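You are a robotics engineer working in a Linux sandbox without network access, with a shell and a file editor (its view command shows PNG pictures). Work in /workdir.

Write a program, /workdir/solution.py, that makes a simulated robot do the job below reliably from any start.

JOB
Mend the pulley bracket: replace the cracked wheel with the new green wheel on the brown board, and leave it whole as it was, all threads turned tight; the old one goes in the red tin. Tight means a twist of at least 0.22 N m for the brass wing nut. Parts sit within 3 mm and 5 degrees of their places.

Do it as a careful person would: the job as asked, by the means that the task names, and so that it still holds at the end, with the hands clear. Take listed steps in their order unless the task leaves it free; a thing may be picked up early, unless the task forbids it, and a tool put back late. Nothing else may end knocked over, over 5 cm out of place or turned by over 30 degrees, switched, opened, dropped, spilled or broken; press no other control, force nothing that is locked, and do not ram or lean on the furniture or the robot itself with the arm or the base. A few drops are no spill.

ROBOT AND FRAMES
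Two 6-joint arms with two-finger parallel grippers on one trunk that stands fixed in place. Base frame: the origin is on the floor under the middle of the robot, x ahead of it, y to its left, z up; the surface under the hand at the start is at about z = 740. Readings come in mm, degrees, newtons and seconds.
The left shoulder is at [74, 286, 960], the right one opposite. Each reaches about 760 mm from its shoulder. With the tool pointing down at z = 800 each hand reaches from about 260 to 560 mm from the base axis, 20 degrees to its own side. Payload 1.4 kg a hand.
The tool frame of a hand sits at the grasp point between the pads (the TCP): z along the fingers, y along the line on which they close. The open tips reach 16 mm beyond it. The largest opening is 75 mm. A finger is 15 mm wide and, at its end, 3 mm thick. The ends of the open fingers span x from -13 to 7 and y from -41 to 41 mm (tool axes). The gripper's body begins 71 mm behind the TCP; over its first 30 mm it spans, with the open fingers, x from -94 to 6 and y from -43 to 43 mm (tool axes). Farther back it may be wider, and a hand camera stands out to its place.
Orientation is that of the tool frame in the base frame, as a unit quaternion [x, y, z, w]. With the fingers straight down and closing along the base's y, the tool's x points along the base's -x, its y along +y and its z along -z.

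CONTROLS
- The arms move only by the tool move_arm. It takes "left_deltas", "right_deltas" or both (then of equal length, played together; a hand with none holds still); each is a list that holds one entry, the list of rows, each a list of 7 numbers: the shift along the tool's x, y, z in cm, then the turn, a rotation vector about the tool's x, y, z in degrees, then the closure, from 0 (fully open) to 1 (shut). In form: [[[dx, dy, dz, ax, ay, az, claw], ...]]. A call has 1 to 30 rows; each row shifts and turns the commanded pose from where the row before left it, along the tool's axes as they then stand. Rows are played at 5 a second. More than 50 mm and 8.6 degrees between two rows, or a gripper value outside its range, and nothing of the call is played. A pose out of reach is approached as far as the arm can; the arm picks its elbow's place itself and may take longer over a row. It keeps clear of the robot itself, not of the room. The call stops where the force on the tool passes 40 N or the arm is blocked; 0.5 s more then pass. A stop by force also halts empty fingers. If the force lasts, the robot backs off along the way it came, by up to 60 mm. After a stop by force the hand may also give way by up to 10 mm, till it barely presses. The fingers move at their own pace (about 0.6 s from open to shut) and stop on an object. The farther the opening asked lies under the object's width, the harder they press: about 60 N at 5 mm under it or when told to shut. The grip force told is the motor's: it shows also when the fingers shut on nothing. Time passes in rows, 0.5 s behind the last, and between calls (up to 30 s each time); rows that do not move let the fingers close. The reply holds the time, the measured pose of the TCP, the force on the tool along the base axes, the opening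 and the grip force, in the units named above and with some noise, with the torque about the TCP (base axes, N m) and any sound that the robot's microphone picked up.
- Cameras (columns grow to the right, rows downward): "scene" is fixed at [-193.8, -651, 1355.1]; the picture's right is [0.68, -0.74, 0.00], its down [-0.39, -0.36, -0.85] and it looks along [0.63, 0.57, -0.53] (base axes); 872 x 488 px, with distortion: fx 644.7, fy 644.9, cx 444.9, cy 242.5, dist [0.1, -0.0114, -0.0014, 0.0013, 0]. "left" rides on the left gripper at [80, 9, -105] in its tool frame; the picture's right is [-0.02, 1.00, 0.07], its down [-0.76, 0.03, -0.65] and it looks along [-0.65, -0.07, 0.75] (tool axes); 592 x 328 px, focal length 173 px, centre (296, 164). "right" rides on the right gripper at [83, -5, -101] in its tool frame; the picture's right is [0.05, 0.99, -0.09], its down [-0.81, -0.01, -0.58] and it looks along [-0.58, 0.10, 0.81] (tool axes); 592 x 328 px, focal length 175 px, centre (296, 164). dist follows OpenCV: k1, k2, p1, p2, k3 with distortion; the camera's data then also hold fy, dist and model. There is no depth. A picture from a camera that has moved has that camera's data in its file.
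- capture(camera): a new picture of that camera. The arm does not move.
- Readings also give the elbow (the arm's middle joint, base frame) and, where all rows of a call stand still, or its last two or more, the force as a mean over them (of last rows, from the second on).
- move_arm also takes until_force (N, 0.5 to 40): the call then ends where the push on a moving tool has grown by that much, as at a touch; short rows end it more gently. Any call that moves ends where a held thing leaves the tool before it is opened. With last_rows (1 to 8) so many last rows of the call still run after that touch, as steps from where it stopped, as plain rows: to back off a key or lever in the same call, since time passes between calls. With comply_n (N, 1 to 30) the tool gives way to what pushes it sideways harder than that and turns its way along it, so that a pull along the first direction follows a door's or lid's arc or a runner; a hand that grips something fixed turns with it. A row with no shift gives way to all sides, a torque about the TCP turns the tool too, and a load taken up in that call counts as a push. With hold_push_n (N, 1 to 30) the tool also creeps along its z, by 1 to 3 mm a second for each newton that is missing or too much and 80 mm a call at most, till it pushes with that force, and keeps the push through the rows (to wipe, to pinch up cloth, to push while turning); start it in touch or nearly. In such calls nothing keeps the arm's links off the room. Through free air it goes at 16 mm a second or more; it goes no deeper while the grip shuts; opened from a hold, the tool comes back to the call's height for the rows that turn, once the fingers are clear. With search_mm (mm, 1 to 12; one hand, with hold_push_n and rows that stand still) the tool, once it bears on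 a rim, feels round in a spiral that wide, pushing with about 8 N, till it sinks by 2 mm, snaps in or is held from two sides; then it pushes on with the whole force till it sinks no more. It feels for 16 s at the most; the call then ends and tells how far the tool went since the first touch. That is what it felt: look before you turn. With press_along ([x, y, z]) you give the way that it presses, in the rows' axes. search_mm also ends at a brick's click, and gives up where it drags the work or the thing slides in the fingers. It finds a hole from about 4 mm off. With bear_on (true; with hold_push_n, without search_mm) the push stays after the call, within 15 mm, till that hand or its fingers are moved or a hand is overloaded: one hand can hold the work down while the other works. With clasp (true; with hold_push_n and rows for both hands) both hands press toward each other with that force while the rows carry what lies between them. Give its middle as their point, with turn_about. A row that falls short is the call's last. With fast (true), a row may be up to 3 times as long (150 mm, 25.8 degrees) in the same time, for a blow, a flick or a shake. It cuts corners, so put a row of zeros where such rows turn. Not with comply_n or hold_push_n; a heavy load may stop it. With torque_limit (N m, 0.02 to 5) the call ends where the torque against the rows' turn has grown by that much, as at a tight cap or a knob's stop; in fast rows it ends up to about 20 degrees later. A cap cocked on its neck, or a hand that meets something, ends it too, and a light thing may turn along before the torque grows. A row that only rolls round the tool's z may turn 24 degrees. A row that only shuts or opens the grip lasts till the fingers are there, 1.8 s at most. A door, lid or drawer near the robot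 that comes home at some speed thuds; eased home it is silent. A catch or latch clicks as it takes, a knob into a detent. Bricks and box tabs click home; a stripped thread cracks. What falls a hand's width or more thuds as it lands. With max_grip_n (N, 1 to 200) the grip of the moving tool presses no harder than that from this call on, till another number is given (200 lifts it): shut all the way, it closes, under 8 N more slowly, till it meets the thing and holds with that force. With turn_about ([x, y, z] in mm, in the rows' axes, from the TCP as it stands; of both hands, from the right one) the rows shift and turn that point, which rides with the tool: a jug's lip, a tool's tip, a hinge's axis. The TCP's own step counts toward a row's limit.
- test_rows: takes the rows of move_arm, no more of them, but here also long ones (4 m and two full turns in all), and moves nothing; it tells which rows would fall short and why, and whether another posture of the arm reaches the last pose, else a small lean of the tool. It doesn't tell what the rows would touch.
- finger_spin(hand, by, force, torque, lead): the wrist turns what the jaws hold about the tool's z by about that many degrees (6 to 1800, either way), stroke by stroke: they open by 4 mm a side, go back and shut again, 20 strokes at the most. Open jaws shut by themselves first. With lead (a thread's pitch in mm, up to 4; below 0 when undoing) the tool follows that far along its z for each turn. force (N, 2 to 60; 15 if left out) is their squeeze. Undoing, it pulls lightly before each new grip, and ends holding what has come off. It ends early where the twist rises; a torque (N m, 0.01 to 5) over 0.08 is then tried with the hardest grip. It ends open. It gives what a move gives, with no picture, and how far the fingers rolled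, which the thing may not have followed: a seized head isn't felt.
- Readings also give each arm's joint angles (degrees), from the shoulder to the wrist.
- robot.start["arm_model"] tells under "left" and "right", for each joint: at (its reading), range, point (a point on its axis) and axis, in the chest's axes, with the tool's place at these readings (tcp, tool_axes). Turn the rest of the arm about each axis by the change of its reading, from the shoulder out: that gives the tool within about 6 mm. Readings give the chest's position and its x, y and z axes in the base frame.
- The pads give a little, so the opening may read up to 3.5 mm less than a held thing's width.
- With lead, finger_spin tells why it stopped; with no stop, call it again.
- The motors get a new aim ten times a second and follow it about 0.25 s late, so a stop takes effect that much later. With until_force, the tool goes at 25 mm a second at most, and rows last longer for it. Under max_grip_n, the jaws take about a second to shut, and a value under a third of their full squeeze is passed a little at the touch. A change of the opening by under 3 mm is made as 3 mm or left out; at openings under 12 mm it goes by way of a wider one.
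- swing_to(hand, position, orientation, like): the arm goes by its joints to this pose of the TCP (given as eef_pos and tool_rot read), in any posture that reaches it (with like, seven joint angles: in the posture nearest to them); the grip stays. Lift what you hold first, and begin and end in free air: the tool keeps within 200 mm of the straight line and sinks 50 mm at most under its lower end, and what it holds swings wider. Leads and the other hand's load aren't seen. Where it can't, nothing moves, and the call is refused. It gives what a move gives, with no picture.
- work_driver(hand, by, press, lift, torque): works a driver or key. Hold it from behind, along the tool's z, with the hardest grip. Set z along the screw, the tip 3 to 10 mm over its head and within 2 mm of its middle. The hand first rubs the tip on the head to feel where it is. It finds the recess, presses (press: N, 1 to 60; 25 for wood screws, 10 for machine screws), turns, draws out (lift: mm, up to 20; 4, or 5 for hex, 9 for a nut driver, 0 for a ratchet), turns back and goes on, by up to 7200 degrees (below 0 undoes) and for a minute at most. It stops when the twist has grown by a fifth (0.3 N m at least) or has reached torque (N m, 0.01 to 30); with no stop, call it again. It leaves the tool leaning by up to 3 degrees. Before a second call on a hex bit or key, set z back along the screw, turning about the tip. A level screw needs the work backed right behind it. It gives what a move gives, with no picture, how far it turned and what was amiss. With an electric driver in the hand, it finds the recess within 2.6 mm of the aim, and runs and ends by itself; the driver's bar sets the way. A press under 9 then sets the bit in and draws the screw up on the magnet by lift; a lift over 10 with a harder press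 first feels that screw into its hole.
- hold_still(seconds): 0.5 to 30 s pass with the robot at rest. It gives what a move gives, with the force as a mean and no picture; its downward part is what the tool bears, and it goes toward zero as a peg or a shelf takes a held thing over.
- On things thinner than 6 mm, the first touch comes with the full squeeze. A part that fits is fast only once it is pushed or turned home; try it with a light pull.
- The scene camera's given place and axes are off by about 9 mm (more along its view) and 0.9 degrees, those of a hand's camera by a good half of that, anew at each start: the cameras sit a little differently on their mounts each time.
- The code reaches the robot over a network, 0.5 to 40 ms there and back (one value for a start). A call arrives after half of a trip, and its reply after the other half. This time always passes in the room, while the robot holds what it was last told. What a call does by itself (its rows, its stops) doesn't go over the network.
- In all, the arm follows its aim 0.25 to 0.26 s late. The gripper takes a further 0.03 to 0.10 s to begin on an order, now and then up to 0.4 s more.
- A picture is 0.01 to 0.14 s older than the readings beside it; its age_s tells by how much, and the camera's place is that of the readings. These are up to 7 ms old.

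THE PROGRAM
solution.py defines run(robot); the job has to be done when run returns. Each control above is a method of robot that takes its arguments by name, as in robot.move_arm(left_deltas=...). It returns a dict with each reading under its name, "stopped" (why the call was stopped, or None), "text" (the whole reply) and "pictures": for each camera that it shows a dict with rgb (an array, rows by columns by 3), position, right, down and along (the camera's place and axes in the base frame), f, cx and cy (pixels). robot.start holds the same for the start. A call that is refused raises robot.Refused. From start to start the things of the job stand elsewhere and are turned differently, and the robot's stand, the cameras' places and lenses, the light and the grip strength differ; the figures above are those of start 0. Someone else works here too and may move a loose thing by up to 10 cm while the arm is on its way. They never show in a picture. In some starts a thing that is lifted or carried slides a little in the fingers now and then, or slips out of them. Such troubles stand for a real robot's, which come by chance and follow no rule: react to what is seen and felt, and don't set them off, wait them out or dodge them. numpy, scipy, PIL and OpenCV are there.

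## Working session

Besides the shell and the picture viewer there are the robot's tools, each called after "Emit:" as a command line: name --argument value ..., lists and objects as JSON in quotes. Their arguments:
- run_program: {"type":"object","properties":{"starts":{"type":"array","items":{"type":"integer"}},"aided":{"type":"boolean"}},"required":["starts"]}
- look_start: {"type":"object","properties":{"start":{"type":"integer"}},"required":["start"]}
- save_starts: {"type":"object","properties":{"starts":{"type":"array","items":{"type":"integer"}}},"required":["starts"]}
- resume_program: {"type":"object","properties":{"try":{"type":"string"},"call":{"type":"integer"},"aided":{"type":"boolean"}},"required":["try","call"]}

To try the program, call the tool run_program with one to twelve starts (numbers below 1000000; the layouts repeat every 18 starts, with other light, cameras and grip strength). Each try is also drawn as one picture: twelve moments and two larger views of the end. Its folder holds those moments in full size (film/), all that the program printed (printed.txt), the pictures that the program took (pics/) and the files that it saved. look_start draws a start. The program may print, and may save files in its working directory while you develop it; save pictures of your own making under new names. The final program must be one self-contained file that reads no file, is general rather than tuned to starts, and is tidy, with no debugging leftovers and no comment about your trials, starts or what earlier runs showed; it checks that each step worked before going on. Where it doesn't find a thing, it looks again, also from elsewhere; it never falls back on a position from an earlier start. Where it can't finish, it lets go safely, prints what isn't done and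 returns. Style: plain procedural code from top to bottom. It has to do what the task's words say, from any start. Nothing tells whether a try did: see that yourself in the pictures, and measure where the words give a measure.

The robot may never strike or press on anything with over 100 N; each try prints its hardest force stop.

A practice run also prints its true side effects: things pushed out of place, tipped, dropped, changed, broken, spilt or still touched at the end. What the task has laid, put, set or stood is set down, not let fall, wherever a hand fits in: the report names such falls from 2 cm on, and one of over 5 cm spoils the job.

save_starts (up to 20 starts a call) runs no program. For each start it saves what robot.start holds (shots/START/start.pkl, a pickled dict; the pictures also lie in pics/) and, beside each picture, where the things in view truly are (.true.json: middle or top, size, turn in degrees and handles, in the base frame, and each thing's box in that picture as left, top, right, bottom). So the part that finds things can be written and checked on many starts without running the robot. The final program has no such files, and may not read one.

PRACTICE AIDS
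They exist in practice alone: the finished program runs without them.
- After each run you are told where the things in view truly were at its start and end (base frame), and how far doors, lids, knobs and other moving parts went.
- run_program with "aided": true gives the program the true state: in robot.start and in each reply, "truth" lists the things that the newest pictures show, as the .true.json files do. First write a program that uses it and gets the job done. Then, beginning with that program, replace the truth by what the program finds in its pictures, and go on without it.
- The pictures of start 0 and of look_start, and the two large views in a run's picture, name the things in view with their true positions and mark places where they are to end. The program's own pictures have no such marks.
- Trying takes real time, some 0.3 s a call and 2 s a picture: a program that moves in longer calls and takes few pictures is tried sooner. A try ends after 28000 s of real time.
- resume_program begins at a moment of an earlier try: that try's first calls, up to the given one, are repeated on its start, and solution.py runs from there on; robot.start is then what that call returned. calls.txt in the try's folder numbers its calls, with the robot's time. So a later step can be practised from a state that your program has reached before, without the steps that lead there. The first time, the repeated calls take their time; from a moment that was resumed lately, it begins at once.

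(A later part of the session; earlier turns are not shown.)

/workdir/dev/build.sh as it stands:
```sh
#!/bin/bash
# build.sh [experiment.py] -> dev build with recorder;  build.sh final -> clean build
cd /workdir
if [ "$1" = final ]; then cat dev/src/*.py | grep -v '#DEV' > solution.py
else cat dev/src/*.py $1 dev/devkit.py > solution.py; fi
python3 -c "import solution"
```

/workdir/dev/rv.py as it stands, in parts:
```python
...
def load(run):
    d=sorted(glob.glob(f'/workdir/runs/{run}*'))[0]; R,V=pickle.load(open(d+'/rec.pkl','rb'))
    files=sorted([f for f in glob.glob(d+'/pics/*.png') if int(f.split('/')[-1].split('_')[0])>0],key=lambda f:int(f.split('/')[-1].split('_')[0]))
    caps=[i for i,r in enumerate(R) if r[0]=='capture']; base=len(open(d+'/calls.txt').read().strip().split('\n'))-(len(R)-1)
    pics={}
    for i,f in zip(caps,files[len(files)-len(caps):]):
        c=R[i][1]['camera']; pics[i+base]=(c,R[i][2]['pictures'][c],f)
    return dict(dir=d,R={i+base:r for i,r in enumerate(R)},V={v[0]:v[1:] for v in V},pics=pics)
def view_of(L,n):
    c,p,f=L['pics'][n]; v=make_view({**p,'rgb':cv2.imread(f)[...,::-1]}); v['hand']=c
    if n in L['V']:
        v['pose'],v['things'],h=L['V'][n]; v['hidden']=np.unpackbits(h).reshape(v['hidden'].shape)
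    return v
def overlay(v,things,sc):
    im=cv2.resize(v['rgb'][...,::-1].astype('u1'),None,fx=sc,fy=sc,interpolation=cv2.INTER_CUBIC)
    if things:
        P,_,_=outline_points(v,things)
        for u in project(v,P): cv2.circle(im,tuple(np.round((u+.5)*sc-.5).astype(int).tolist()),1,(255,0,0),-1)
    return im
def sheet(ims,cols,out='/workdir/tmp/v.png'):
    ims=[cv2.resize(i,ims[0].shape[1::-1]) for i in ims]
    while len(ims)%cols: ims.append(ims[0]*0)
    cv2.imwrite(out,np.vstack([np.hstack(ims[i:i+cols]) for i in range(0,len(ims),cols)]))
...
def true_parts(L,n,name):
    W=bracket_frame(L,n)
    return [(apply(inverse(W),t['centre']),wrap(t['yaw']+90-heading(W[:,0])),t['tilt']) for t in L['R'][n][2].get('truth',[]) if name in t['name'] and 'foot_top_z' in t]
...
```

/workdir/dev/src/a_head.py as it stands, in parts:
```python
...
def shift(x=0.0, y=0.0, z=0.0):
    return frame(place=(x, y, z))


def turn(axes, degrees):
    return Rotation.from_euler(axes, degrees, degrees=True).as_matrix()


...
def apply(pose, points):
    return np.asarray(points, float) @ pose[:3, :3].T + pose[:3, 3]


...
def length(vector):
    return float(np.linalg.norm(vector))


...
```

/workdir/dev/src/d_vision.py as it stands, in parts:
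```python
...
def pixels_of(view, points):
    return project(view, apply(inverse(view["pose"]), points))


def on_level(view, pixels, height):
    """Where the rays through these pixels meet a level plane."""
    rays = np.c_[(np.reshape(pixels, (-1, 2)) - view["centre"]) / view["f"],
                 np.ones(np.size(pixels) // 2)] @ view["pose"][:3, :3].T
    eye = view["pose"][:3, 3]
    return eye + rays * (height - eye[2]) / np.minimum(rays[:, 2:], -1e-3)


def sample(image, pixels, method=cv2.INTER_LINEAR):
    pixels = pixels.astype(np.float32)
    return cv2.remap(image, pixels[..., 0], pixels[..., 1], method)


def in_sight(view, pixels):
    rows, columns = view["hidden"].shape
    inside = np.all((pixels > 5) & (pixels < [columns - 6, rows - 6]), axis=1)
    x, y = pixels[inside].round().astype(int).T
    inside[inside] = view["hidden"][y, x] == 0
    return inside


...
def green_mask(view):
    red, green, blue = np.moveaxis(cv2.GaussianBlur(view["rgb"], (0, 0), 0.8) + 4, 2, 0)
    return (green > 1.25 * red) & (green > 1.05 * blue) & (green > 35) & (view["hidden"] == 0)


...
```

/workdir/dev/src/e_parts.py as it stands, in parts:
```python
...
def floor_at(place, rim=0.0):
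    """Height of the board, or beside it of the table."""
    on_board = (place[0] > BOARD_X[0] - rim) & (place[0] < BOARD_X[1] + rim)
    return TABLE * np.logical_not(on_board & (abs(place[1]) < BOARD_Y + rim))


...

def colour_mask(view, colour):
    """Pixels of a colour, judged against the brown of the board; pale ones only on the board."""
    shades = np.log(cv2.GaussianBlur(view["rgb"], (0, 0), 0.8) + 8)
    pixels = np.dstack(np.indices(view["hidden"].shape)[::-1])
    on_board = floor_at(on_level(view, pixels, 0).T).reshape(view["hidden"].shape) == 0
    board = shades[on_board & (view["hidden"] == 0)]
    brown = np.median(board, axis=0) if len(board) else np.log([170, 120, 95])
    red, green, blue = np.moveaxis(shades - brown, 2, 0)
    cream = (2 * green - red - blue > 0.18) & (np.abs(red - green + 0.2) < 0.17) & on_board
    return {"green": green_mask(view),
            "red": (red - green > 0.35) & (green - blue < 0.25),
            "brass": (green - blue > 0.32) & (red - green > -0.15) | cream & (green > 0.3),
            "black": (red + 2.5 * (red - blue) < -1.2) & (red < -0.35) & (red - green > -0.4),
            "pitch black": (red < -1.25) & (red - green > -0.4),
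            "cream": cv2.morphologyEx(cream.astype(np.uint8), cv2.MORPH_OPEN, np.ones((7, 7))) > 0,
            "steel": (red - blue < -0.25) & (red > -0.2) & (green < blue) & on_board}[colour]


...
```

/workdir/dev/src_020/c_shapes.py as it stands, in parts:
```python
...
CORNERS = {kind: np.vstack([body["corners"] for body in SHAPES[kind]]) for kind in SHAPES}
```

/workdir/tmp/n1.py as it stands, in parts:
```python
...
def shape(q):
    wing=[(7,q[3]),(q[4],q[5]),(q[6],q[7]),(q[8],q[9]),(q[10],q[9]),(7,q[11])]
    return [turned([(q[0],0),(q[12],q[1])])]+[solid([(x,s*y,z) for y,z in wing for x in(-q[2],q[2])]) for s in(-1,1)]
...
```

```bash
cd /workdir && cat dev/rv.py | head -50; cat tmp/m2.py; python3 - <<'E'
import sys; sys.path.insert(0,'dev')
from rv import *
for r,a,b in (('023_start43',260,283),('023_start50',292,310),('023_start41',232,250)):
    L=load(r); print([n for n in sorted(L['V']) if a<=n<=b])
E
```

```text
"""helpers to load recorded runs.  CLI: rv.py RUN scale cols box|- n1 n2 ... (call numbers; overlay unless n has 'r' suffix)"""
import sys,glob,pickle; sys.path.insert(0,'/workdir')
import solution as S
from solution import *
def load(run):
    d=sorted(glob.glob(f'/workdir/runs/{run}*'))[0]; R,V=pickle.load(open(d+'/rec.pkl','rb'))
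    files=sorted([f for f in glob.glob(d+'/pics/*.png') if int(f.split('/')[-1].split('_')[0])>0],key=lambda f:int(f.split('/')[-1].split('_')[0]))
    caps=[i for i,r in enumerate(R) if r[0]=='capture']; base=len(open(d+'/calls.txt').read().strip().split('\n'))-(len(R)-1)
    pics={}
    for i,f in zip(caps,files[len(files)-len(caps):]):
        c=R[i][1]['camera']; pics[i+base]=(c,R[i][2]['pictures'][c],f)
    return dict(dir=d,R={i+base:r for i,r in enumerate(R)},V={v[0]:v[1:] for v in V},pics=pics)
def view_of(L,n):
    c,p,f=L['pics'][n]; v=make_view({**p,'rgb':cv2.imread(f)[...,::-1]}); v['hand']=c
    if n in L['V']:
        v['pose'],v['things'],h=L['V'][n]; v['hidden']=np.unpackbits(h).reshape(v['hidden'].shape)
    return v
def overlay(v,things,sc):
    im=cv2.resize(v['rgb'][...,::-1].astype('u1'),None,fx=sc,fy=sc,interpolation=cv2.INTER_CUBIC)
    if things:
        P,_,_=outline_points(v,things)
        for u in project(v,P): cv2.circle(im,tuple(np.round((u+.5)*sc-.5).astype(int).tolist()),1,(255,0,0),-1)
    return im
def sheet(ims,cols,out='/workdir/tmp/v.png'):
    ims=[cv2.resize(i,ims[0].shape[1::-1]) for i in ims]
    while len(ims)%cols: ims.append(ims[0]*0)
    cv2.imwrite(out,np.vstack([np.hstack(ims[i:i+cols]) for i in range(0,len(ims),cols)]))
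def crop(im,box,sc,label):
    if box: im=im[int(box[1]*sc):int(box[3]*sc),int(box[0]*sc):int(box[2]*sc)].copy()
    cv2.putText(im,str(label),(3,16),0,0.6,(0,255,255),2); return im
def bracket_frame(L,n):
    """true board frame at call n, from the truth of the parts that stay on the bracket (mean over nearby calls)"""
    W0=pickle.loads(list(pickle.load(open(L['dir']+'/marks.pkl','rb')).values())[0])[3] if 'W' not in L else L['W']; L['W']=W0
    A=[];B=[]
    for i in range(max(n-2,min(L['R'])),min(n+3,max(L['R']))):
        for t in L['R'][i][2].get('truth',[]):
            if 'foot_top_z' not in t: continue
            c=apply(inverse(W0),t['centre'])
            if abs(c[0])<6 and t['name'] in('green wheel','washing line bracket','cracked wheel','brass wing nut') and c[2]<50 and abs(c[1])<170 and not('wheel' in t['name'] and c[2]>16):
                y=min((0,-155,155)+AXLES,key=lambda y:abs(y-c[1])); A.append(y); B.append(c[:2]-[0,y])
    A=np.array(A);B=np.array(B); k=np.polyfit(A,B[:,0],1) if np.ptp(A)>100 else (0,B[:,0].mean())
    return W0@upright(k[1],B[:,1].mean(),0,-np.degrees(k[0])*0.5)
def true_parts(L,n,name):
    W=bracket_frame(L,n)
    return [(apply(inverse(W),t['centre']),wrap(t['yaw']+90-heading(W[:,0])),t['tilt']) for t in L['R'][n][2].get('truth',[]) if name in t['name'] and 'foot_top_z' in t]
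if __name__=='__main__':
    L=load(sys.argv[1]); sc=float(sys.argv[2]); box=None if sys.argv[4]=='-' else list(map(int,sys.argv[4].split(','))); ims=[]
    for a in sys.argv[5:]:
        v=view_of(L,int(a.rstrip('r'))); ims.append(crop(overlay(v,None if a[-1]=='r' else v.get('things'),sc),box,sc,a))
    sheet(ims,int(sys.argv[3]))
import sys,time,os; os.environ['OMP_NUM_THREADS']=os.environ['OPENBLAS_NUM_THREADS']='1'; sys.path.insert(0,'/workdir/dev')
from rv import *
# m2.py RUN name x,y,z calls... : redo make_out on recorded views, overlay
L=load(sys.argv[1]); name=sys.argv[2]; c=np.array(list(map(float,sys.argv[3].split(',')))); ns=list(map(int,sys.argv[4:]))
M=pickle.load(open(L['dir']+'/marks.pkl','rb')); k=max(m for m in M if m<ns[0]); a,p,st_,W0=pickle.loads(M[k]); parts.update(p); arms.update(a)
vs=[view_of(L,n) for n in ns]; kind=parts[name]['kind']; parts[name]['at']='lost'
pose,sh,cnt=make_out(vs,name,c); print(pose.round(2),sh,cnt); ims=[]
print([t for t in L['R'][ns[0]][2].get('truth',[]) if kind in t['name']][:2])
for v in vs:
    u=pixels_of(v,c); r={'cap':20,'nut':30,'wheel':40,'tin':80,'bar':170}[kind]; sc=180/r
    im=overlay(v,[(kind,pose)],sc); m=cv2.resize(colour_mask(v,parts[name]['colour']).astype('u1'),im.shape[1::-1],interpolation=0)
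    cv2.drawContours(im,cv2.findContours(m,1,1)[0],-1,(0,0,255),1)
    ims.append(cv2.getRectSubPix(im,(360,360),tuple(u*sc)))
sheet(ims,3)
[261, 264, 267, 269, 272, 275, 278, 280, 282]
[296, 298, 300, 303, 305, 307, 309]
[237, 239, 242, 244, 247, 249]
```

```bash
cd /workdir && cat dev/src/c_shapes.py; grep -n "^def " dev/src/d_vision.py dev/src/b_arm.py | sed 's/dev.src.//' | cut -c1-140
```

```text
# ---------------------------------------------------------------- shapes

def solid(corners, outline=True):
    """A convex body: its faces' planes, and its edges in short pieces with their two faces."""
    hull = ConvexHull(np.array(corners, float))
    ends, faces = [], []
    for index, neighbours in enumerate(hull.neighbors):
        for other in neighbours[neighbours > index]:
            pair = hull.equations[[index, other]]
            if outline and pair[0, :3] @ pair[1, :3] < 0.9999:
                a, b = hull.points[np.intersect1d(hull.simplices[index], hull.simplices[other])]
                stops = np.linspace(a, b, int(length(b - a) / 20) + 2)
                ends += zip(stops[:-1], stops[1:])
                faces += [pair] * (len(stops) - 1)
    return {"corners": hull.points[hull.vertices],
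            "planes": np.unique(hull.equations.round(5), axis=0),
            "ends": np.reshape(ends, (-1, 2, 3)), "faces": np.reshape(faces, (-1, 2, 4))}


def box(xs, ys, zs):
    return np.array([(x, y, z) for x in xs for y in ys for z in zs], float)


def block(xs, ys, zs):
    return solid(box(xs, ys, zs))


def turned(profile, y=0.0, outline=True):
    """A round body about an upright axis, from pairs of radius and height."""
    angles = np.linspace(0, 2 * np.pi, 36 if profile[0][0] > 10 else 20, endpoint=False)
    return solid([(r * np.cos(a), y + r * np.sin(a), z) for r, z in profile for a in angles],
                 outline)


def hole(radius, z, y=0.0):
    return turned([(radius, z), (radius - 0.05, z + 0.01)], y)


def make_shapes():
    """Bodies of each kind of thing, about the middle of its underside."""
    bracket = [block((-149.9, 69.6), (-449.5, 449.5), (-7.5, 0)),
               block((-21.65, 21.65), (-194.5, 189.1), (0, 5.4)),
               block((-44.9, 44.9), (189.1, 195), (0, 69.7))]
    bracket += [turned([(4, 5.4), (4, AXLE_TOP)], y) for y in AXLES]
    for s in (-1, 1):
        bracket += [turned([(7.5, 5.4), (7.5, BAR_SEAT)], s * STUD_Y, outline=False),
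                    turned([(4, BAR_SEAT), (4, STUD_TOP - 1), (3.2, STUD_TOP)], s * STUD_Y),
                    block((-13.8, 13.8), (s * 195.7, s * 204.4), (0, 5.7))]
        bracket += [block((t * 22.6, t * 31.4), (s * 141.2, s * 168.8), (0, 5.7)) for t in (-1, 1)]
    wing = [(7, 2.5), (12.6, 3.2), (20, 12.4), (18.2, 19.8), (12.2, 19.8), (7, 9.9)]
    nut = [turned([(7.8, 0), (7.8, 10)])]
    nut += [solid([(x, s * y, z) for y, z in wing for x in (-1.75, 1.75)]) for s in (-1, 1)]
    bar = [block((-11, 11), (-172, 172), (0, 7.85))]
    bar += [hole(4.85, 7.85, y) for y in AXLES + (-STUD_Y, STUD_Y)]
    angles = np.radians(np.r_[0:360:30, 89.9:360:90] + 0.05)
    ways = np.c_[np.cos(angles), np.sin(angles)]
    tin = [solid([(*corner, z) for radius, z in ((5, 0), (8, 28.8), (7, 30))
                  for corner in np.sign(ways) * [47, 37] + radius * ways])]
    return {"bracket": bracket, "nut": nut, "bar": bar, "tin": tin,
            "wheel": [turned([(25.9, 0), (25.9, 15.8)]), hole(4.6, 15.8)],
            "cap": [turned([(7.45, 0), (7.45, 14.5), (5, 17)]), hole(4.5, 0)]}


SHAPES = make_shapes()
CORNERS = {kind: np.vstack([body["corners"] for body in SHAPES[kind]]) for kind in SHAPES}


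d_vision.py:3:def camera_pose(picture):
d_vision.py:8:def make_view(picture):
d_vision.py:16:def project(view, points):
d_vision.py:21:def pixels_of(view, points):
d_vision.py:25:def on_level(view, pixels, height):
d_vision.py:33:def sample(image, pixels, method=cv2.INTER_LINEAR):
d_vision.py:38:def in_sight(view, pixels):
d_vision.py:46:def silhouette(view, hulls, grow=0):
d_vision.py:55:def gripper_hulls(opening):
d_vision.py:64:def covered(body, eye, points):
d_vision.py:73:def outline_points(view, things, screens=()):
d_vision.py:103:def image_normals(view, points, ways):
d_vision.py:110:def edges_across(view, pixels, normals, reach):
d_vision.py:125:def crowded(pixels, normals):
d_vision.py:134:def probe(view, things, screens, reach):
d_vision.py:147:def fit_edges(views, things, pose, slack, screens, reaches):
d_vision.py:175:def merit(fit):
d_vision.py:179:def edge_maps(view):
d_vision.py:193:def slide_search(view, things, pose, span):
d_vision.py:209:def finger_outline(opening):
d_vision.py:220:def calibrate_mount(hand, view):
d_vision.py:251:def holders(name):
d_vision.py:255:def pose_of(name):
d_vision.py:260:def fixed_things():
d_vision.py:266:def hide_hands(view):
d_vision.py:277:def locate_camera(view, guess, search=False):
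d_vision.py:292:def search_camera(view, best, rounds):
d_vision.py:303:def photograph(hand):
d_vision.py:309:def look(hand, learn=True):
d_vision.py:327:def green_mask(view):
d_vision.py:332:def bracket_guesses(view, level):
d_vision.py:351:def find_bracket(hand):
b_arm.py:3:def forward(hand, joints):
b_arm.py:15:def joints_for(hand, pose):
b_arm.py:32:def joint_errors(errors, joints):
b_arm.py:38:def to_board(hand, joints, errors):
b_arm.py:42:def motor_joints(hand, pose):
b_arm.py:49:def where(hand):
b_arm.py:55:def in_reach(hand, pose):
b_arm.py:62:def least_lean(hand, stations, leans=LEANS):
b_arm.py:70:def bearing_to(hand, place):
b_arm.py:75:def wrist_gap(hand, pose):
b_arm.py:82:def learn_pose(hand, seen):
b_arm.py:101:def take_readings(reply):
b_arm.py:111:def row_to(hand, aim):
b_arm.py:119:def play(tracks, **options):
b_arm.py:135:def between(start, end, share):
b_arm.py:144:def pace(start, end, speed):
b_arm.py:155:def glide(*stops, speed=160.0):
b_arm.py:165:def aim_for(hand, pose):
b_arm.py:169:def move(*stops, speed=160.0):
b_arm.py:175:def raised(poses, by):
b_arm.py:179:def at_least(poses, height):
b_arm.py:183:def travel(poses, height=CLEAR):
b_arm.py:195:def settle(poses, within=0.6):
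b_arm.py:211:def set_fingers(hands, opening, squeeze=200.0):
b_arm.py:217:def push(poses, way, force, step=3.0):
b_arm.py:236:def go_home(*hands):
b_arm.py:240:def loaded_aim(hand, pose, force):
```

```bash
cd /workdir && cat > tmp/c2.py <<'E'
import sys; sys.path.insert(0,'/workdir'); sys.path.insert(0,'/workdir/dev')
from rv import *
# c2.py colour  RUN:x,y,z:calls ...
ims=[]
for spec in sys.argv[2:]:
    r,p,cs=spec.split(':'); L=load(r); p=np.array(list(map(float,p.split(','))))
    for a in cs.split(','):
        v=view_of(L,int(a)); u=pixels_of(v,p); sc=2
        im=overlay(v,None,sc); m=cv2.resize(colour_mask(v,sys.argv[1]).astype('u1'),im.shape[1::-1],interpolation=0)
        cv2.drawContours(im,cv2.findContours(m,1,1)[0],-1,(0,0,255),1)
        im=cv2.getRectSubPix(im,(320,260),tuple(u*sc)); cv2.putText(im,r[-2:]+' '+a,(3,16),0,0.6,(0,255,255),2); ims.append(im)
sheet(ims,3)
E
python3 tmp/c2.py cream 023_start43:0,-33,14:267,269,272 023_start41:-6,-10,34:242,244,247 023_start50:-166,37,5:296,300,303
```

```text
(no output)
```

View /workdir/tmp/v.png

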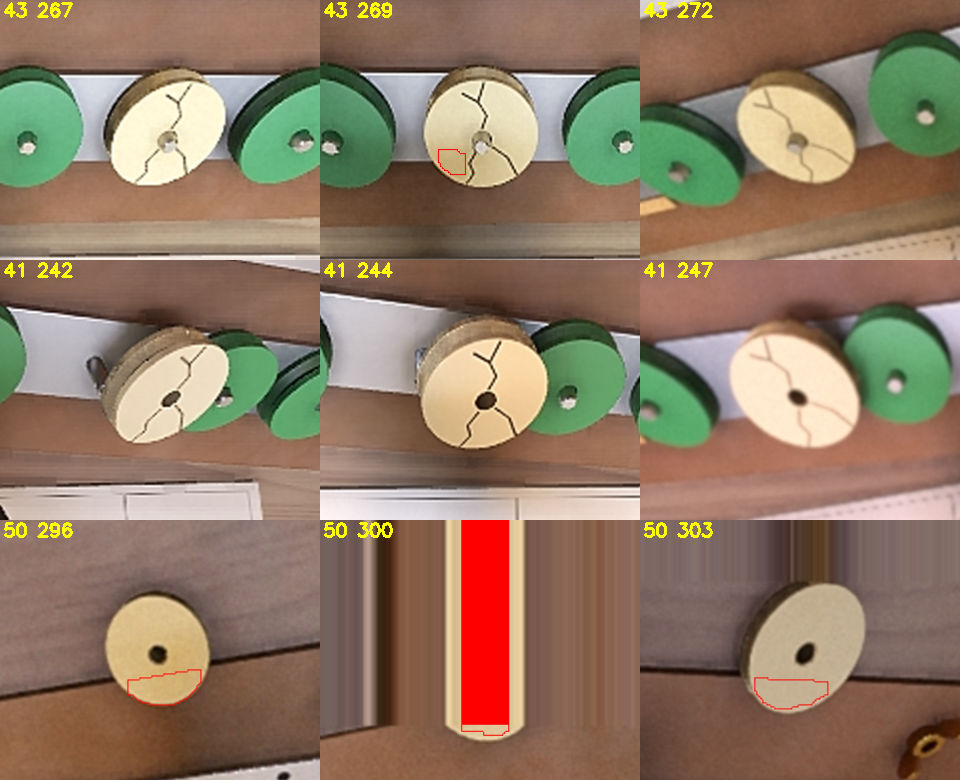

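```bash
cd /workdir && cat > tmp/k1.py <<'E'
import sys,os; os.environ['OMP_NUM_THREADS']='1'; sys.path.insert(0,'/workdir'); sys.path.insert(0,'/workdir/dev')
from rv import *
out=[]
runs=sorted(glob.glob('runs/019_*')+glob.glob('runs/023_*')+glob.glob('runs/018_*'))
for d in runs:
    try: L=load(d.split('/')[-1])
    except Exception as e: continue
    ns=sorted(L['V'])
    for n in ns[::6]:
        if n not in L['pics']: continue
        try: T=true_parts(L,n,'cracked')
        except Exception: continue
        v=view_of(L,n)
        sh=np.log(cv2.GaussianBlur(v['rgb'],(0,0),0.8)+8)
        px=np.dstack(np.indices(v['hidden'].shape)[::-1]); P=on_level(v,px,0).reshape(*v['hidden'].shape,3)
        ob=floor_at(P.reshape(-1,3).T).reshape(v['hidden'].shape)==0; free=v['hidden']==0
        if (ob&free).sum()<500: continue
        b0=np.median(sh[ob&free],axis=0)
        m=ob&free&((np.abs(P[...,0]-10)>45)|(np.abs(P[...,1])>210))
        if m.sum()<100: continue
        b1=np.median(sh[m],axis=0)
        near=np.linalg.norm(P[...,:2]-v['pose'][:2,3],axis=2)<300
        t=(~ob)&free&near&(P[...,0]>-220)&(P[...,0]<150)
        tab=np.percentile(sh[t],[50],axis=0)[0] if t.sum()>300 else [np.nan]*3
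        w=[np.nan]*3
        if T:
            c=T[0][0]; pts=np.array([c+[-17,0,8],c+[-15,10,8],c+[-15,-10,8],c+[17,0,8],c+[16,8,8]]); u=pixels_of(v,pts); ok=in_sight(v,u)
            if ok.sum()>=3 and length(c[:2]-v['pose'][:2,3])<220 and (T[0][2]<20 or T[0][2]>160): w=np.median(sample(sh.astype('f4'),u[ok][None])[0],axis=0)
        out.append((d,n,b0,b1,np.array(tab),np.array(w)))
pickle.dump(out,open('tmp/k1.pkl','wb'))
E
time python3 tmp/k1.py; cat > tmp/k2.py <<'E'
import pickle,numpy as np
np.set_printoptions(precision=2,suppress=True,linewidth=150)
O=pickle.load(open('/workdir/tmp/k1.pkl','rb'))
b0,b1,t,w=[np.array([o[i] for o in O]) for i in (2,3,4,5)]
def f(x): return np.c_[x[:,1],x[:,0]-x[:,1],x[:,1]-x[:,2],2*x[:,1]-x[:,0]-x[:,2]]
print(len(O),np.isfinite(w[:,0]).sum())
for nm,x in (('b0-b1',b0-b1),('wheel b0',w-b0),('wheel b1',w-b1),('table b1',t-b1)):
    print(nm,'g | r-g | g-b | 2g-r-b'); print(np.nanpercentile(f(x),[1,5,25,50,75,95,99],axis=0).T)
E
python3 tmp/k2.py
```

```text
498 130
b0-b1 g | r-g | g-b | 2g-r-b
[[-0.16 -0.08 -0.01 -0.    0.01  0.04  0.11]
 [-0.12 -0.08 -0.03 -0.02 -0.01 -0.    0.01]
 [-0.05 -0.02 -0.   -0.    0.    0.02  0.04]
 [-0.01 -0.    0.01  0.02  0.03  0.09  0.13]]
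wheel b0 g | r-g | g-b | 2g-r-b
[[-0.37 -0.11  0.25  0.44  0.62  0.79  0.94]
 [-0.39 -0.29 -0.22 -0.18 -0.14 -0.06 -0.02]
 [-0.15 -0.13 -0.05  0.    0.1   0.21  0.25]
 [ 0.02  0.05  0.14  0.2   0.27  0.35  0.46]]
wheel b1 g | r-g | g-b | 2g-r-b
[[-0.38 -0.12  0.26  0.43  0.62  0.84  0.95]
 [-0.43 -0.33 -0.25 -0.21 -0.16 -0.1  -0.04]
 [-0.15 -0.13 -0.06  0.    0.11  0.21  0.26]
 [ 0.03  0.06  0.16  0.23  0.29  0.38  0.48]]
table b1 g | r-g | g-b | 2g-r-b
[[ 0.03  0.13  0.27  0.37  0.48  0.64  0.77]
 [-0.29 -0.26 -0.21 -0.17 -0.14 -0.1  -0.07]
 [-0.23 -0.21 -0.14 -0.09 -0.03  0.04  0.08]
 [-0.09 -0.05  0.02  0.08  0.16  0.25  0.35]]
real	0m15.439s
user	0m14.330s
sys	0m0.918s
```

```bash
cd /workdir && python3 - <<'E'
import sys; sys.path.insert(0,'/workdir/dev'); from ed import *
sub('''def colour_mask(view, colour):''','''def bright_discs(view):
    """Pixels of oval patches that are brighter and yellower than all round them."""
    glow = cv2.morphologyEx(view["rgb"] @ np.float32([1, 1, -1]), cv2.MORPH_CLOSE, np.ones((5, 5)))
    glow, mask = cv2.medianBlur(glow, 5), np.zeros(glow.shape, np.uint8)
    for level in range(100, 340, 12):
        for rim in cv2.findContours(np.uint8(glow > level), cv2.RETR_EXTERNAL, cv2.CHAIN_APPROX_NONE)[0]:
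            if cv2.contourArea(rim) > 500:
                middle, size, angle = cv2.fitEllipse(rim)
                radii = np.linalg.norm((rim[:, 0] - middle) @ turn("z", angle)[:2, :2] / size, axis=1)
                if radii.std() < 0.025:
                    cv2.fillPoly(mask, [rim], 1)
    return mask > 0


def colour_mask(view, colour):''')
sub('''            "cream": cv2.morphologyEx(cream.astype(np.uint8), cv2.MORPH_OPEN, np.ones((7, 7))) > 0,
''','''            "cream": bright_discs(view) | (broad > 0),
''')
sub('''    return {"green": green_mask(view),''','''    broad = cv2.morphologyEx(cream.astype(np.uint8), cv2.MORPH_OPEN, np.ones((7, 7)))
    return {"green": green_mask(view),''')
E
dev/build.sh dev/x4.py; cat > tmp/k3.py <<'E'
import sys,os,time; os.environ['OMP_NUM_THREADS']='1'; sys.path.insert(0,'/workdir'); sys.path.insert(0,'/workdir/dev')
from rv import *
res=[];miss=[]
runs=sorted(glob.glob('runs/019_*')+glob.glob('runs/023_*')+glob.glob('runs/018_*'))
for d in runs:
    try: L=load(d.split('/')[-1])
    except Exception as e: continue
    txt=open(d+'/log.txt').read().split('\n')
    a=[int(l[1:].split()[0]) for l in txt if '===== put the cracked' in l]; b=[int(l[1:].split()[0]) for l in txt if '===== fit the new' in l]
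    if not a: continue
    b=b[0] if b else a[0]+110
    for n in sorted(L['V']):
        if n not in L['pics'] or not a[0]<n<b: continue
        try: T=true_parts(L,n,'cracked')
        except Exception: continue
        if not T: continue
        v=view_of(L,n); c=T[0][0]
        if c[2]>40 or c[1]>290 or length(c[:2]-v['pose'][:2,3])>200: continue
        u=pixels_of(v,apply(shift(*c)@shift(z=-8),CORNERS['wheel']))
        if not in_sight(v,u).all(): continue
        t=time.time(); m=bright_discs(v); t=time.time()-t; m2=colour_mask(v,'cream')
        s=np.zeros(m.shape,'u1'); cv2.fillConvexPoly(s,cv2.convexHull(u.round().astype('i4')),1); s=s>0
        res.append(((m&s).sum()/s.sum(),(m2&s).sum()/s.sum(),(m&~s).sum(),t))
        if res[-1][1]<0.4: miss.append('%s:%d,%d,%d:%d'%(d[5:],*c,n))
res=np.array(res); print(len(res),(res[:,0]>0.4).mean(),(res[:,1]>0.4).mean(),(res[:,2]>300).mean(),res[:,3].mean()); print(*miss)
E
python3 tmp/k3.py
```

```text
99 0.7575757575757576 0.8787878787878788 0.1414141414141414 0.012560495222457732
019_start49:0,-32,14:210 019_start50:0,-33,14:216 019_start51:0,-33,14:199 019_start52:0,-32,14:204 019_start52:0,-32,14:207 023_start41:-6,-9,33:322 023_start50:0,-32,14:253 023_start50:-40,40,25:271 023_start50:-40,40,25:274 023_start50:-40,40,25:280 023_start52:0,-32,14:221 023_start52:0,-32,14:223
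```

```bash
cd /workdir && python3 tmp/c2.py cream 023_start43:0,-33,14:267,269,272 023_start41:-6,-10,34:242,244 023_start50:-166,37,5:296,303 023_start50:-40,40,25:271,274; for a in "023_start43 6,-36,11 267 269 272" "023_start41 9,-24,11 242 244 247"; do set -- $a; r=$1; p=$2; shift 2; cp tmp/v.png tmp/v0.png; python3 tmp/m2.py $r 'cracked wheel' $p $@ | head -4; cp tmp/v0.png tmp/v.png; done
```

```text
[[ -0.53   0.85  -0.     0.05]
 [ -0.85  -0.53  -0.   -32.5 ]
 [ -0.     0.     1.     5.99]
 [  0.     0.     0.     1.  ]] 0.9118705092455737 327.9705667971409
[[  0.65  -0.76  -0.05  -6.14]
 [  0.76   0.64   0.15 -10.89]
 [ -0.08  -0.14   0.99  25.89]
 [  0.     0.     0.     1.  ]] 0.851994844205526 375.4794578219209
```

View /workdir/tmp/v.png

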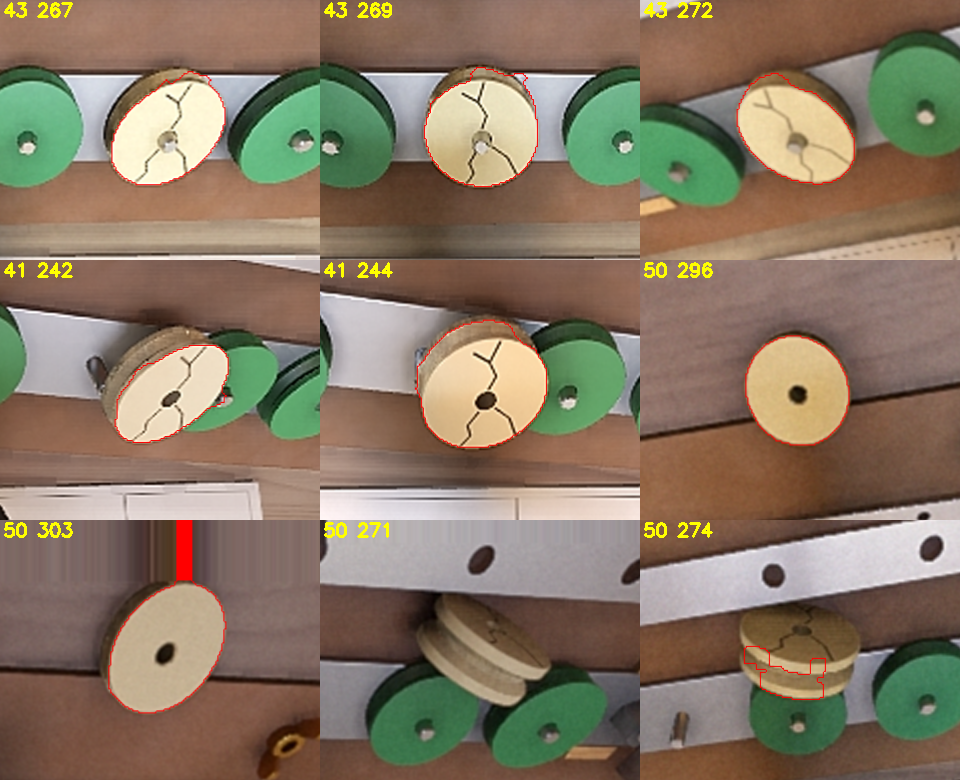

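```bash
cd /workdir && cat dev/src/b_arm.py
```

```text
# ---------------------------------------------------------------- arm model

def forward(hand, joints):
    """Pose of the pinch point in the base frame."""
    pitch = np.cumsum(joints[1:4])
    angles = np.radians(pitch - [0, FOREARM_BEND, 0])
    links = np.array([UPPER_ARM, FOREARM, WRIST])
    out, bearing = SHOULDER + links @ np.sin(angles), np.radians(joints[0])
    wrist = ARM_BASE * [1, SIDE[hand], 1] + [out * np.cos(bearing), out * np.sin(bearing),
                                             links @ np.cos(angles)]
    rotation = turn("ZYX", [joints[0], pitch[2], joints[4]]) @ turn("z", joints[5])
    return frame(rotation, wrist + rotation @ (WRIST_TO_TCP + PINCH))


def joints_for(hand, pose):
    """Joint angles for a pose in the base frame; out of reach, the elbow comes out straight."""
    rotation = pose[:3, :3]
    wrist = pose[:3, 3] - rotation @ (WRIST_TO_TCP + PINCH) - ARM_BASE * [1, SIDE[hand], 1]
    bearing = heading(wrist)
    pitch, side, roll = Rotation.from_matrix(turn("z", -bearing) @ rotation).as_euler("YXZ", True)
    pitch %= 360
    out = np.hypot(*wrist[:2]) - SHOULDER - WRIST * np.sin(np.radians(pitch))
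    up = wrist[2] - WRIST * np.cos(np.radians(pitch))
    cosine = (out ** 2 + up ** 2 - UPPER_ARM ** 2 - FOREARM ** 2) / (2 * UPPER_ARM * FOREARM)
    bend = np.arccos(np.clip(cosine, -1, 1))
    shoulder = heading([up, out]) - heading([UPPER_ARM + FOREARM * np.cos(bend),
                                             FOREARM * np.sin(bend)])
    elbow = np.degrees(bend) + FOREARM_BEND
    return np.array([bearing, shoulder, elbow, pitch - shoulder - elbow, side, roll])


def joint_errors(errors, joints):
    """What the true joint angles have over their readings: offsets and sag."""
    sag = errors[9] * (np.sin(np.radians(joints[1])) - 0.6)
    return np.r_[0, errors[4] + sag, errors[5:9]]


def to_board(hand, joints, errors):
    return inverse(upright(*errors[:4])) @ forward(hand, joints + joint_errors(errors, joints))


def motor_joints(hand, pose):
    """The joint readings at which the hand truly has this pose in the board frame."""
    arm = arms[hand]
    joints = joints_for(hand, upright(*arm["errors"][:4]) @ displaced(pose, -arm["rest"]))
    return joints - joint_errors(arm["errors"], joints)


def where(hand):
    """True pose of the hand in the board frame."""
    arm = arms[hand]
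    return displaced(to_board(hand, joints_for(hand, arm["read"]), arm["errors"]), arm["rest"])


def in_reach(hand, pose):
    """Whether the joints allow a pose, with the hand's camera clear of the robot's body."""
    joints = motor_joints(hand, pose)
    camera = forward(hand, joints) @ arms[hand]["mount"]
    return np.all((joints > JOINT_LOW) & (joints < JOINT_HIGH)) and camera[0, 3] > BODY_FRONT


def least_lean(hand, stations, leans=LEANS):
    """The first lean and slant with which the hand reaches each place and heading, or None."""
    for lean in leans:
        if all(in_reach(hand, hand_pose(place, yaw, *lean)) for place, yaw in stations):
            return lean
    return None


def bearing_to(hand, place):
    base = apply(inverse(upright(*arms[hand]["errors"][:4])), ARM_BASE * [1, SIDE[hand], 1])
    return heading(np.asarray(place)[:2] - base[:2])


def wrist_gap(hand, pose):
    """How much room a hand at this pose leaves between its wrist and the other one."""
    wrists = [apply(each, -WRIST_TO_TCP - PINCH)
              for each in (aim_for(hand, pose), arms[OTHER[hand]]["read"])]
    return length((wrists[0] - wrists[1])[:2]) - 152


def learn_pose(hand, seen):
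    """Refit the board's place and the arm's joint errors to all poses seen so far."""
    arm = arms[hand]
    joints = joints_for(hand, arm["read"])
    if all(np.abs(joints - old).max() > 4 for old, _ in arm["sightings"]):
        arm["sightings"].append((joints, seen))

        def misfit(errors):
            gaps = [difference(pose, to_board(hand, old, errors)) * [1, 1, 1, 4, 4, 4]
                    for old, pose in arm["sightings"][-30:]]
            prior = (errors[4:] - [0, 0, 0, 0, 0, 0.7]) / [0.4, 0.4, 4, 4, 4, 0.4]
            return np.concatenate(gaps + [prior])

        arm["errors"] = least_squares(misfit, arm["errors"], loss="soft_l1", max_nfev=25).x
    arm["rest"] = difference(seen, to_board(hand, joints, arm["errors"]))


# ---------------------------------------------------------------- motion

def take_readings(reply):
    state["snaps"] += "snap" in reply["text"]
    for hand in HANDS:
        tcp = frame(Rotation.from_quat(reply[hand + "_tool_rot"]).as_matrix(),
                    reply[hand + "_eef_pos"])
        arms[hand].update(read=tcp @ shift(*PINCH), opening=reply[hand + "_opening"],
                          force=np.array(reply[hand + "_wrist_force"]),
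                          torque=np.array(reply[hand + "_ft_torque"]))


def row_to(hand, aim):
    arm = arms[hand]
    step = shift(*PINCH) @ inverse(arm["aim"]) @ aim @ shift(*-PINCH)
    way, spin = step[:3, 3].round(1), turn_vector(step[:3, :3]).round(1)
    arm["aim"] = arm["aim"] @ shift(*-PINCH) @ frame(turn_by(spin), way) @ shift(*PINCH)
    return np.r_[way / 10, spin, 1 - arm["gap"] / FULL_OPENING].tolist()


def play(tracks, **options):
    """Send each hand's motors through its poses in the base frame. False if that was cut short."""
    for first in range(0, max(map(len, tracks.values())), 30):
        deltas = {hand + "_deltas": [[row_to(hand, aim) for aim in aims[first:first + 30]]]
                  for hand, aims in tracks.items()}
        fast = any(length(row[:3]) > 4.9 or length(row[3:6]) > 8.5
                   for rows, in deltas.values() for row in rows)
        reply = state["robot"].move_arm(**deltas, fast=fast, **options)
        take_readings(reply)
        if reply["stopped"] or "out of reach" in reply["text"]:
            for hand in tracks:
                arms[hand]["aim"] = arms[hand]["read"]
            return False
    return True


def between(start, end, share):
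    """A pose on the way from start to end; the hand swings round by its front."""
    yaws = [wrap(heading(pose[:, 1]) - 90) for pose in (start, end)]
    first, last = (turn("z", -yaw) @ pose[:3, :3] for yaw, pose in zip(yaws, (start, end)))
    leaning = turn_by(share * turn_vector(last @ first.T)) @ first
    return frame(turn("z", np.interp(share, (0, 1), yaws)) @ leaning,
                 (start + share * (end - start))[:3, 3])


def pace(start, end, speed):
    """How much of a move is done after each of its rows, easing in and out."""
    half = difference(between(start, end, 0.5), start)
    way, swing = 2 * length(half[:3]), 2 * length(half[3:])
    if way < 5 and swing < 3:
        return [1.0]
    cruise = 5 * max(way / speed, swing / np.clip(0.7 * speed, 35, 110))
    weights = np.r_[0.5, np.ones(int(np.ceil(max(cruise - 1.3, 0)))), 0.6, 0.2]
    return np.cumsum(weights) / weights.sum()


def glide(*stops, speed=160.0):
    """Go straight from stop to stop; each holds poses in the base frame, by hand."""
    tracks = {hand: [arms[hand]["aim"]] for hand in stops[0]}
    for stop in stops:
        shares = max((pace(tracks[hand][-1], stop[hand], speed) for hand in stop), key=len)
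        for hand in stop:
            tracks[hand] += [between(tracks[hand][-1], stop[hand], share) for share in shares]
    return play({hand: track[1:] for hand, track in tracks.items()})


def aim_for(hand, pose):
    return forward(hand, motor_joints(hand, pose))


def move(*stops, speed=160.0):
    """Go straight from stop to stop; each holds poses in the board frame, by hand."""
    return glide(*({hand: aim_for(hand, pose) for hand, pose in stop.items()} for stop in stops),
                 speed=speed)


def raised(poses, by):
    return {hand: shift(z=by) @ pose for hand, pose in poses.items()}


def at_least(poses, height):
    return {hand: shift(z=max(height - pose[2, 3], 0)) @ pose for hand, pose in poses.items()}


def travel(poses, height=CLEAR):
    """Go to the poses, over the top of all that stands on the board."""
    here = {hand: where(hand) for hand in poses}
    gaps = [difference(poses[hand], here[hand]) for hand in poses]
    stops = [poses]
    if any(length(gap[:2]) > 12 or length(gap[3:]) > 25 for gap in gaps):
        stops = [at_least(end, height) for end in (here, poses)
                 if any(pose[2, 3] < height - 3 for pose in end.values())] + stops
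    if not move(*stops):
        raise Failed("a move was cut short")


def settle(poses, within=0.6):
    """In free air, take out what the soft joints leave between the hands and their poses."""
    for _ in range(3):
        if any(where(hand)[2, 3] > pose[2, 3] + 4 and arms[hand]["force"][2] > 12
               for hand, pose in poses.items()):
            raise Failed("something lay under the fingers")
        off = {hand: pose for hand, pose in poses.items()
               if length(difference(pose, where(hand)) * [1, 1, 0.5, 0.3, 0.3, 0.3]) > within}
        if not off:
            return
        for hand in off:
            arm = arms[hand]
            arm["aim"] = displaced(arm["aim"], 0.8 * difference(arm["read"], arm["aim"]))
        move(off, speed=40)


def set_fingers(hands, opening, squeeze=200.0):
    for hand in hands:
        arms[hand]["gap"] = opening
    play({hand: [arms[hand]["aim"]] * 2 for hand in hands}, max_grip_n=squeeze)


def push(poses, way, force, step=3.0):
    """Go up or down by way in short steps; each hand stops where it meets the force.

    Gives the poses last asked for, and the hands that met the force."""
    resting = {hand: arms[hand]["force"][2] for hand in poses}
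    poses, met = dict(poses), []
    count = int(np.ceil(abs(way) / step))
    for _ in range(count):
        going = raised({hand: poses[hand] for hand in poses if hand not in met}, way / count)
        poses.update(going)
        whole = move(going)
        met += [hand for hand in going
                if not whole or (resting[hand] - arms[hand]["force"][2]) * np.sign(way) > force]
        note("  push", *["%s %.1f>%.1f F%.1f" % (h[0], poses[h][2, 3], where(h)[2, 3], arms[h]["force"][2] - resting[h]) for h in going])  #DEV
        if len(met) == len(poses) or np.ptp([pose[2, 3] for pose in poses.values()]) > 14:
            break
    return poses, met


def go_home(*hands):
    travel({hand: hand_pose((-80, SIDE[hand] * 220, 110), 0, 15) for hand in hands})


def loaded_aim(hand, pose, force):
    """The aim at which the soft joints press straight down with this force at this pose."""
    joints = motor_joints(hand, pose)
    levers = np.array([forward(hand, joints + step)[2, 3] - forward(hand, joints)[2, 3]
                       for step in 0.01 * np.eye(6)]) / np.radians(0.01) / 1000
    return forward(hand, joints - np.degrees(force * levers / JOINT_STIFFNESS))
```

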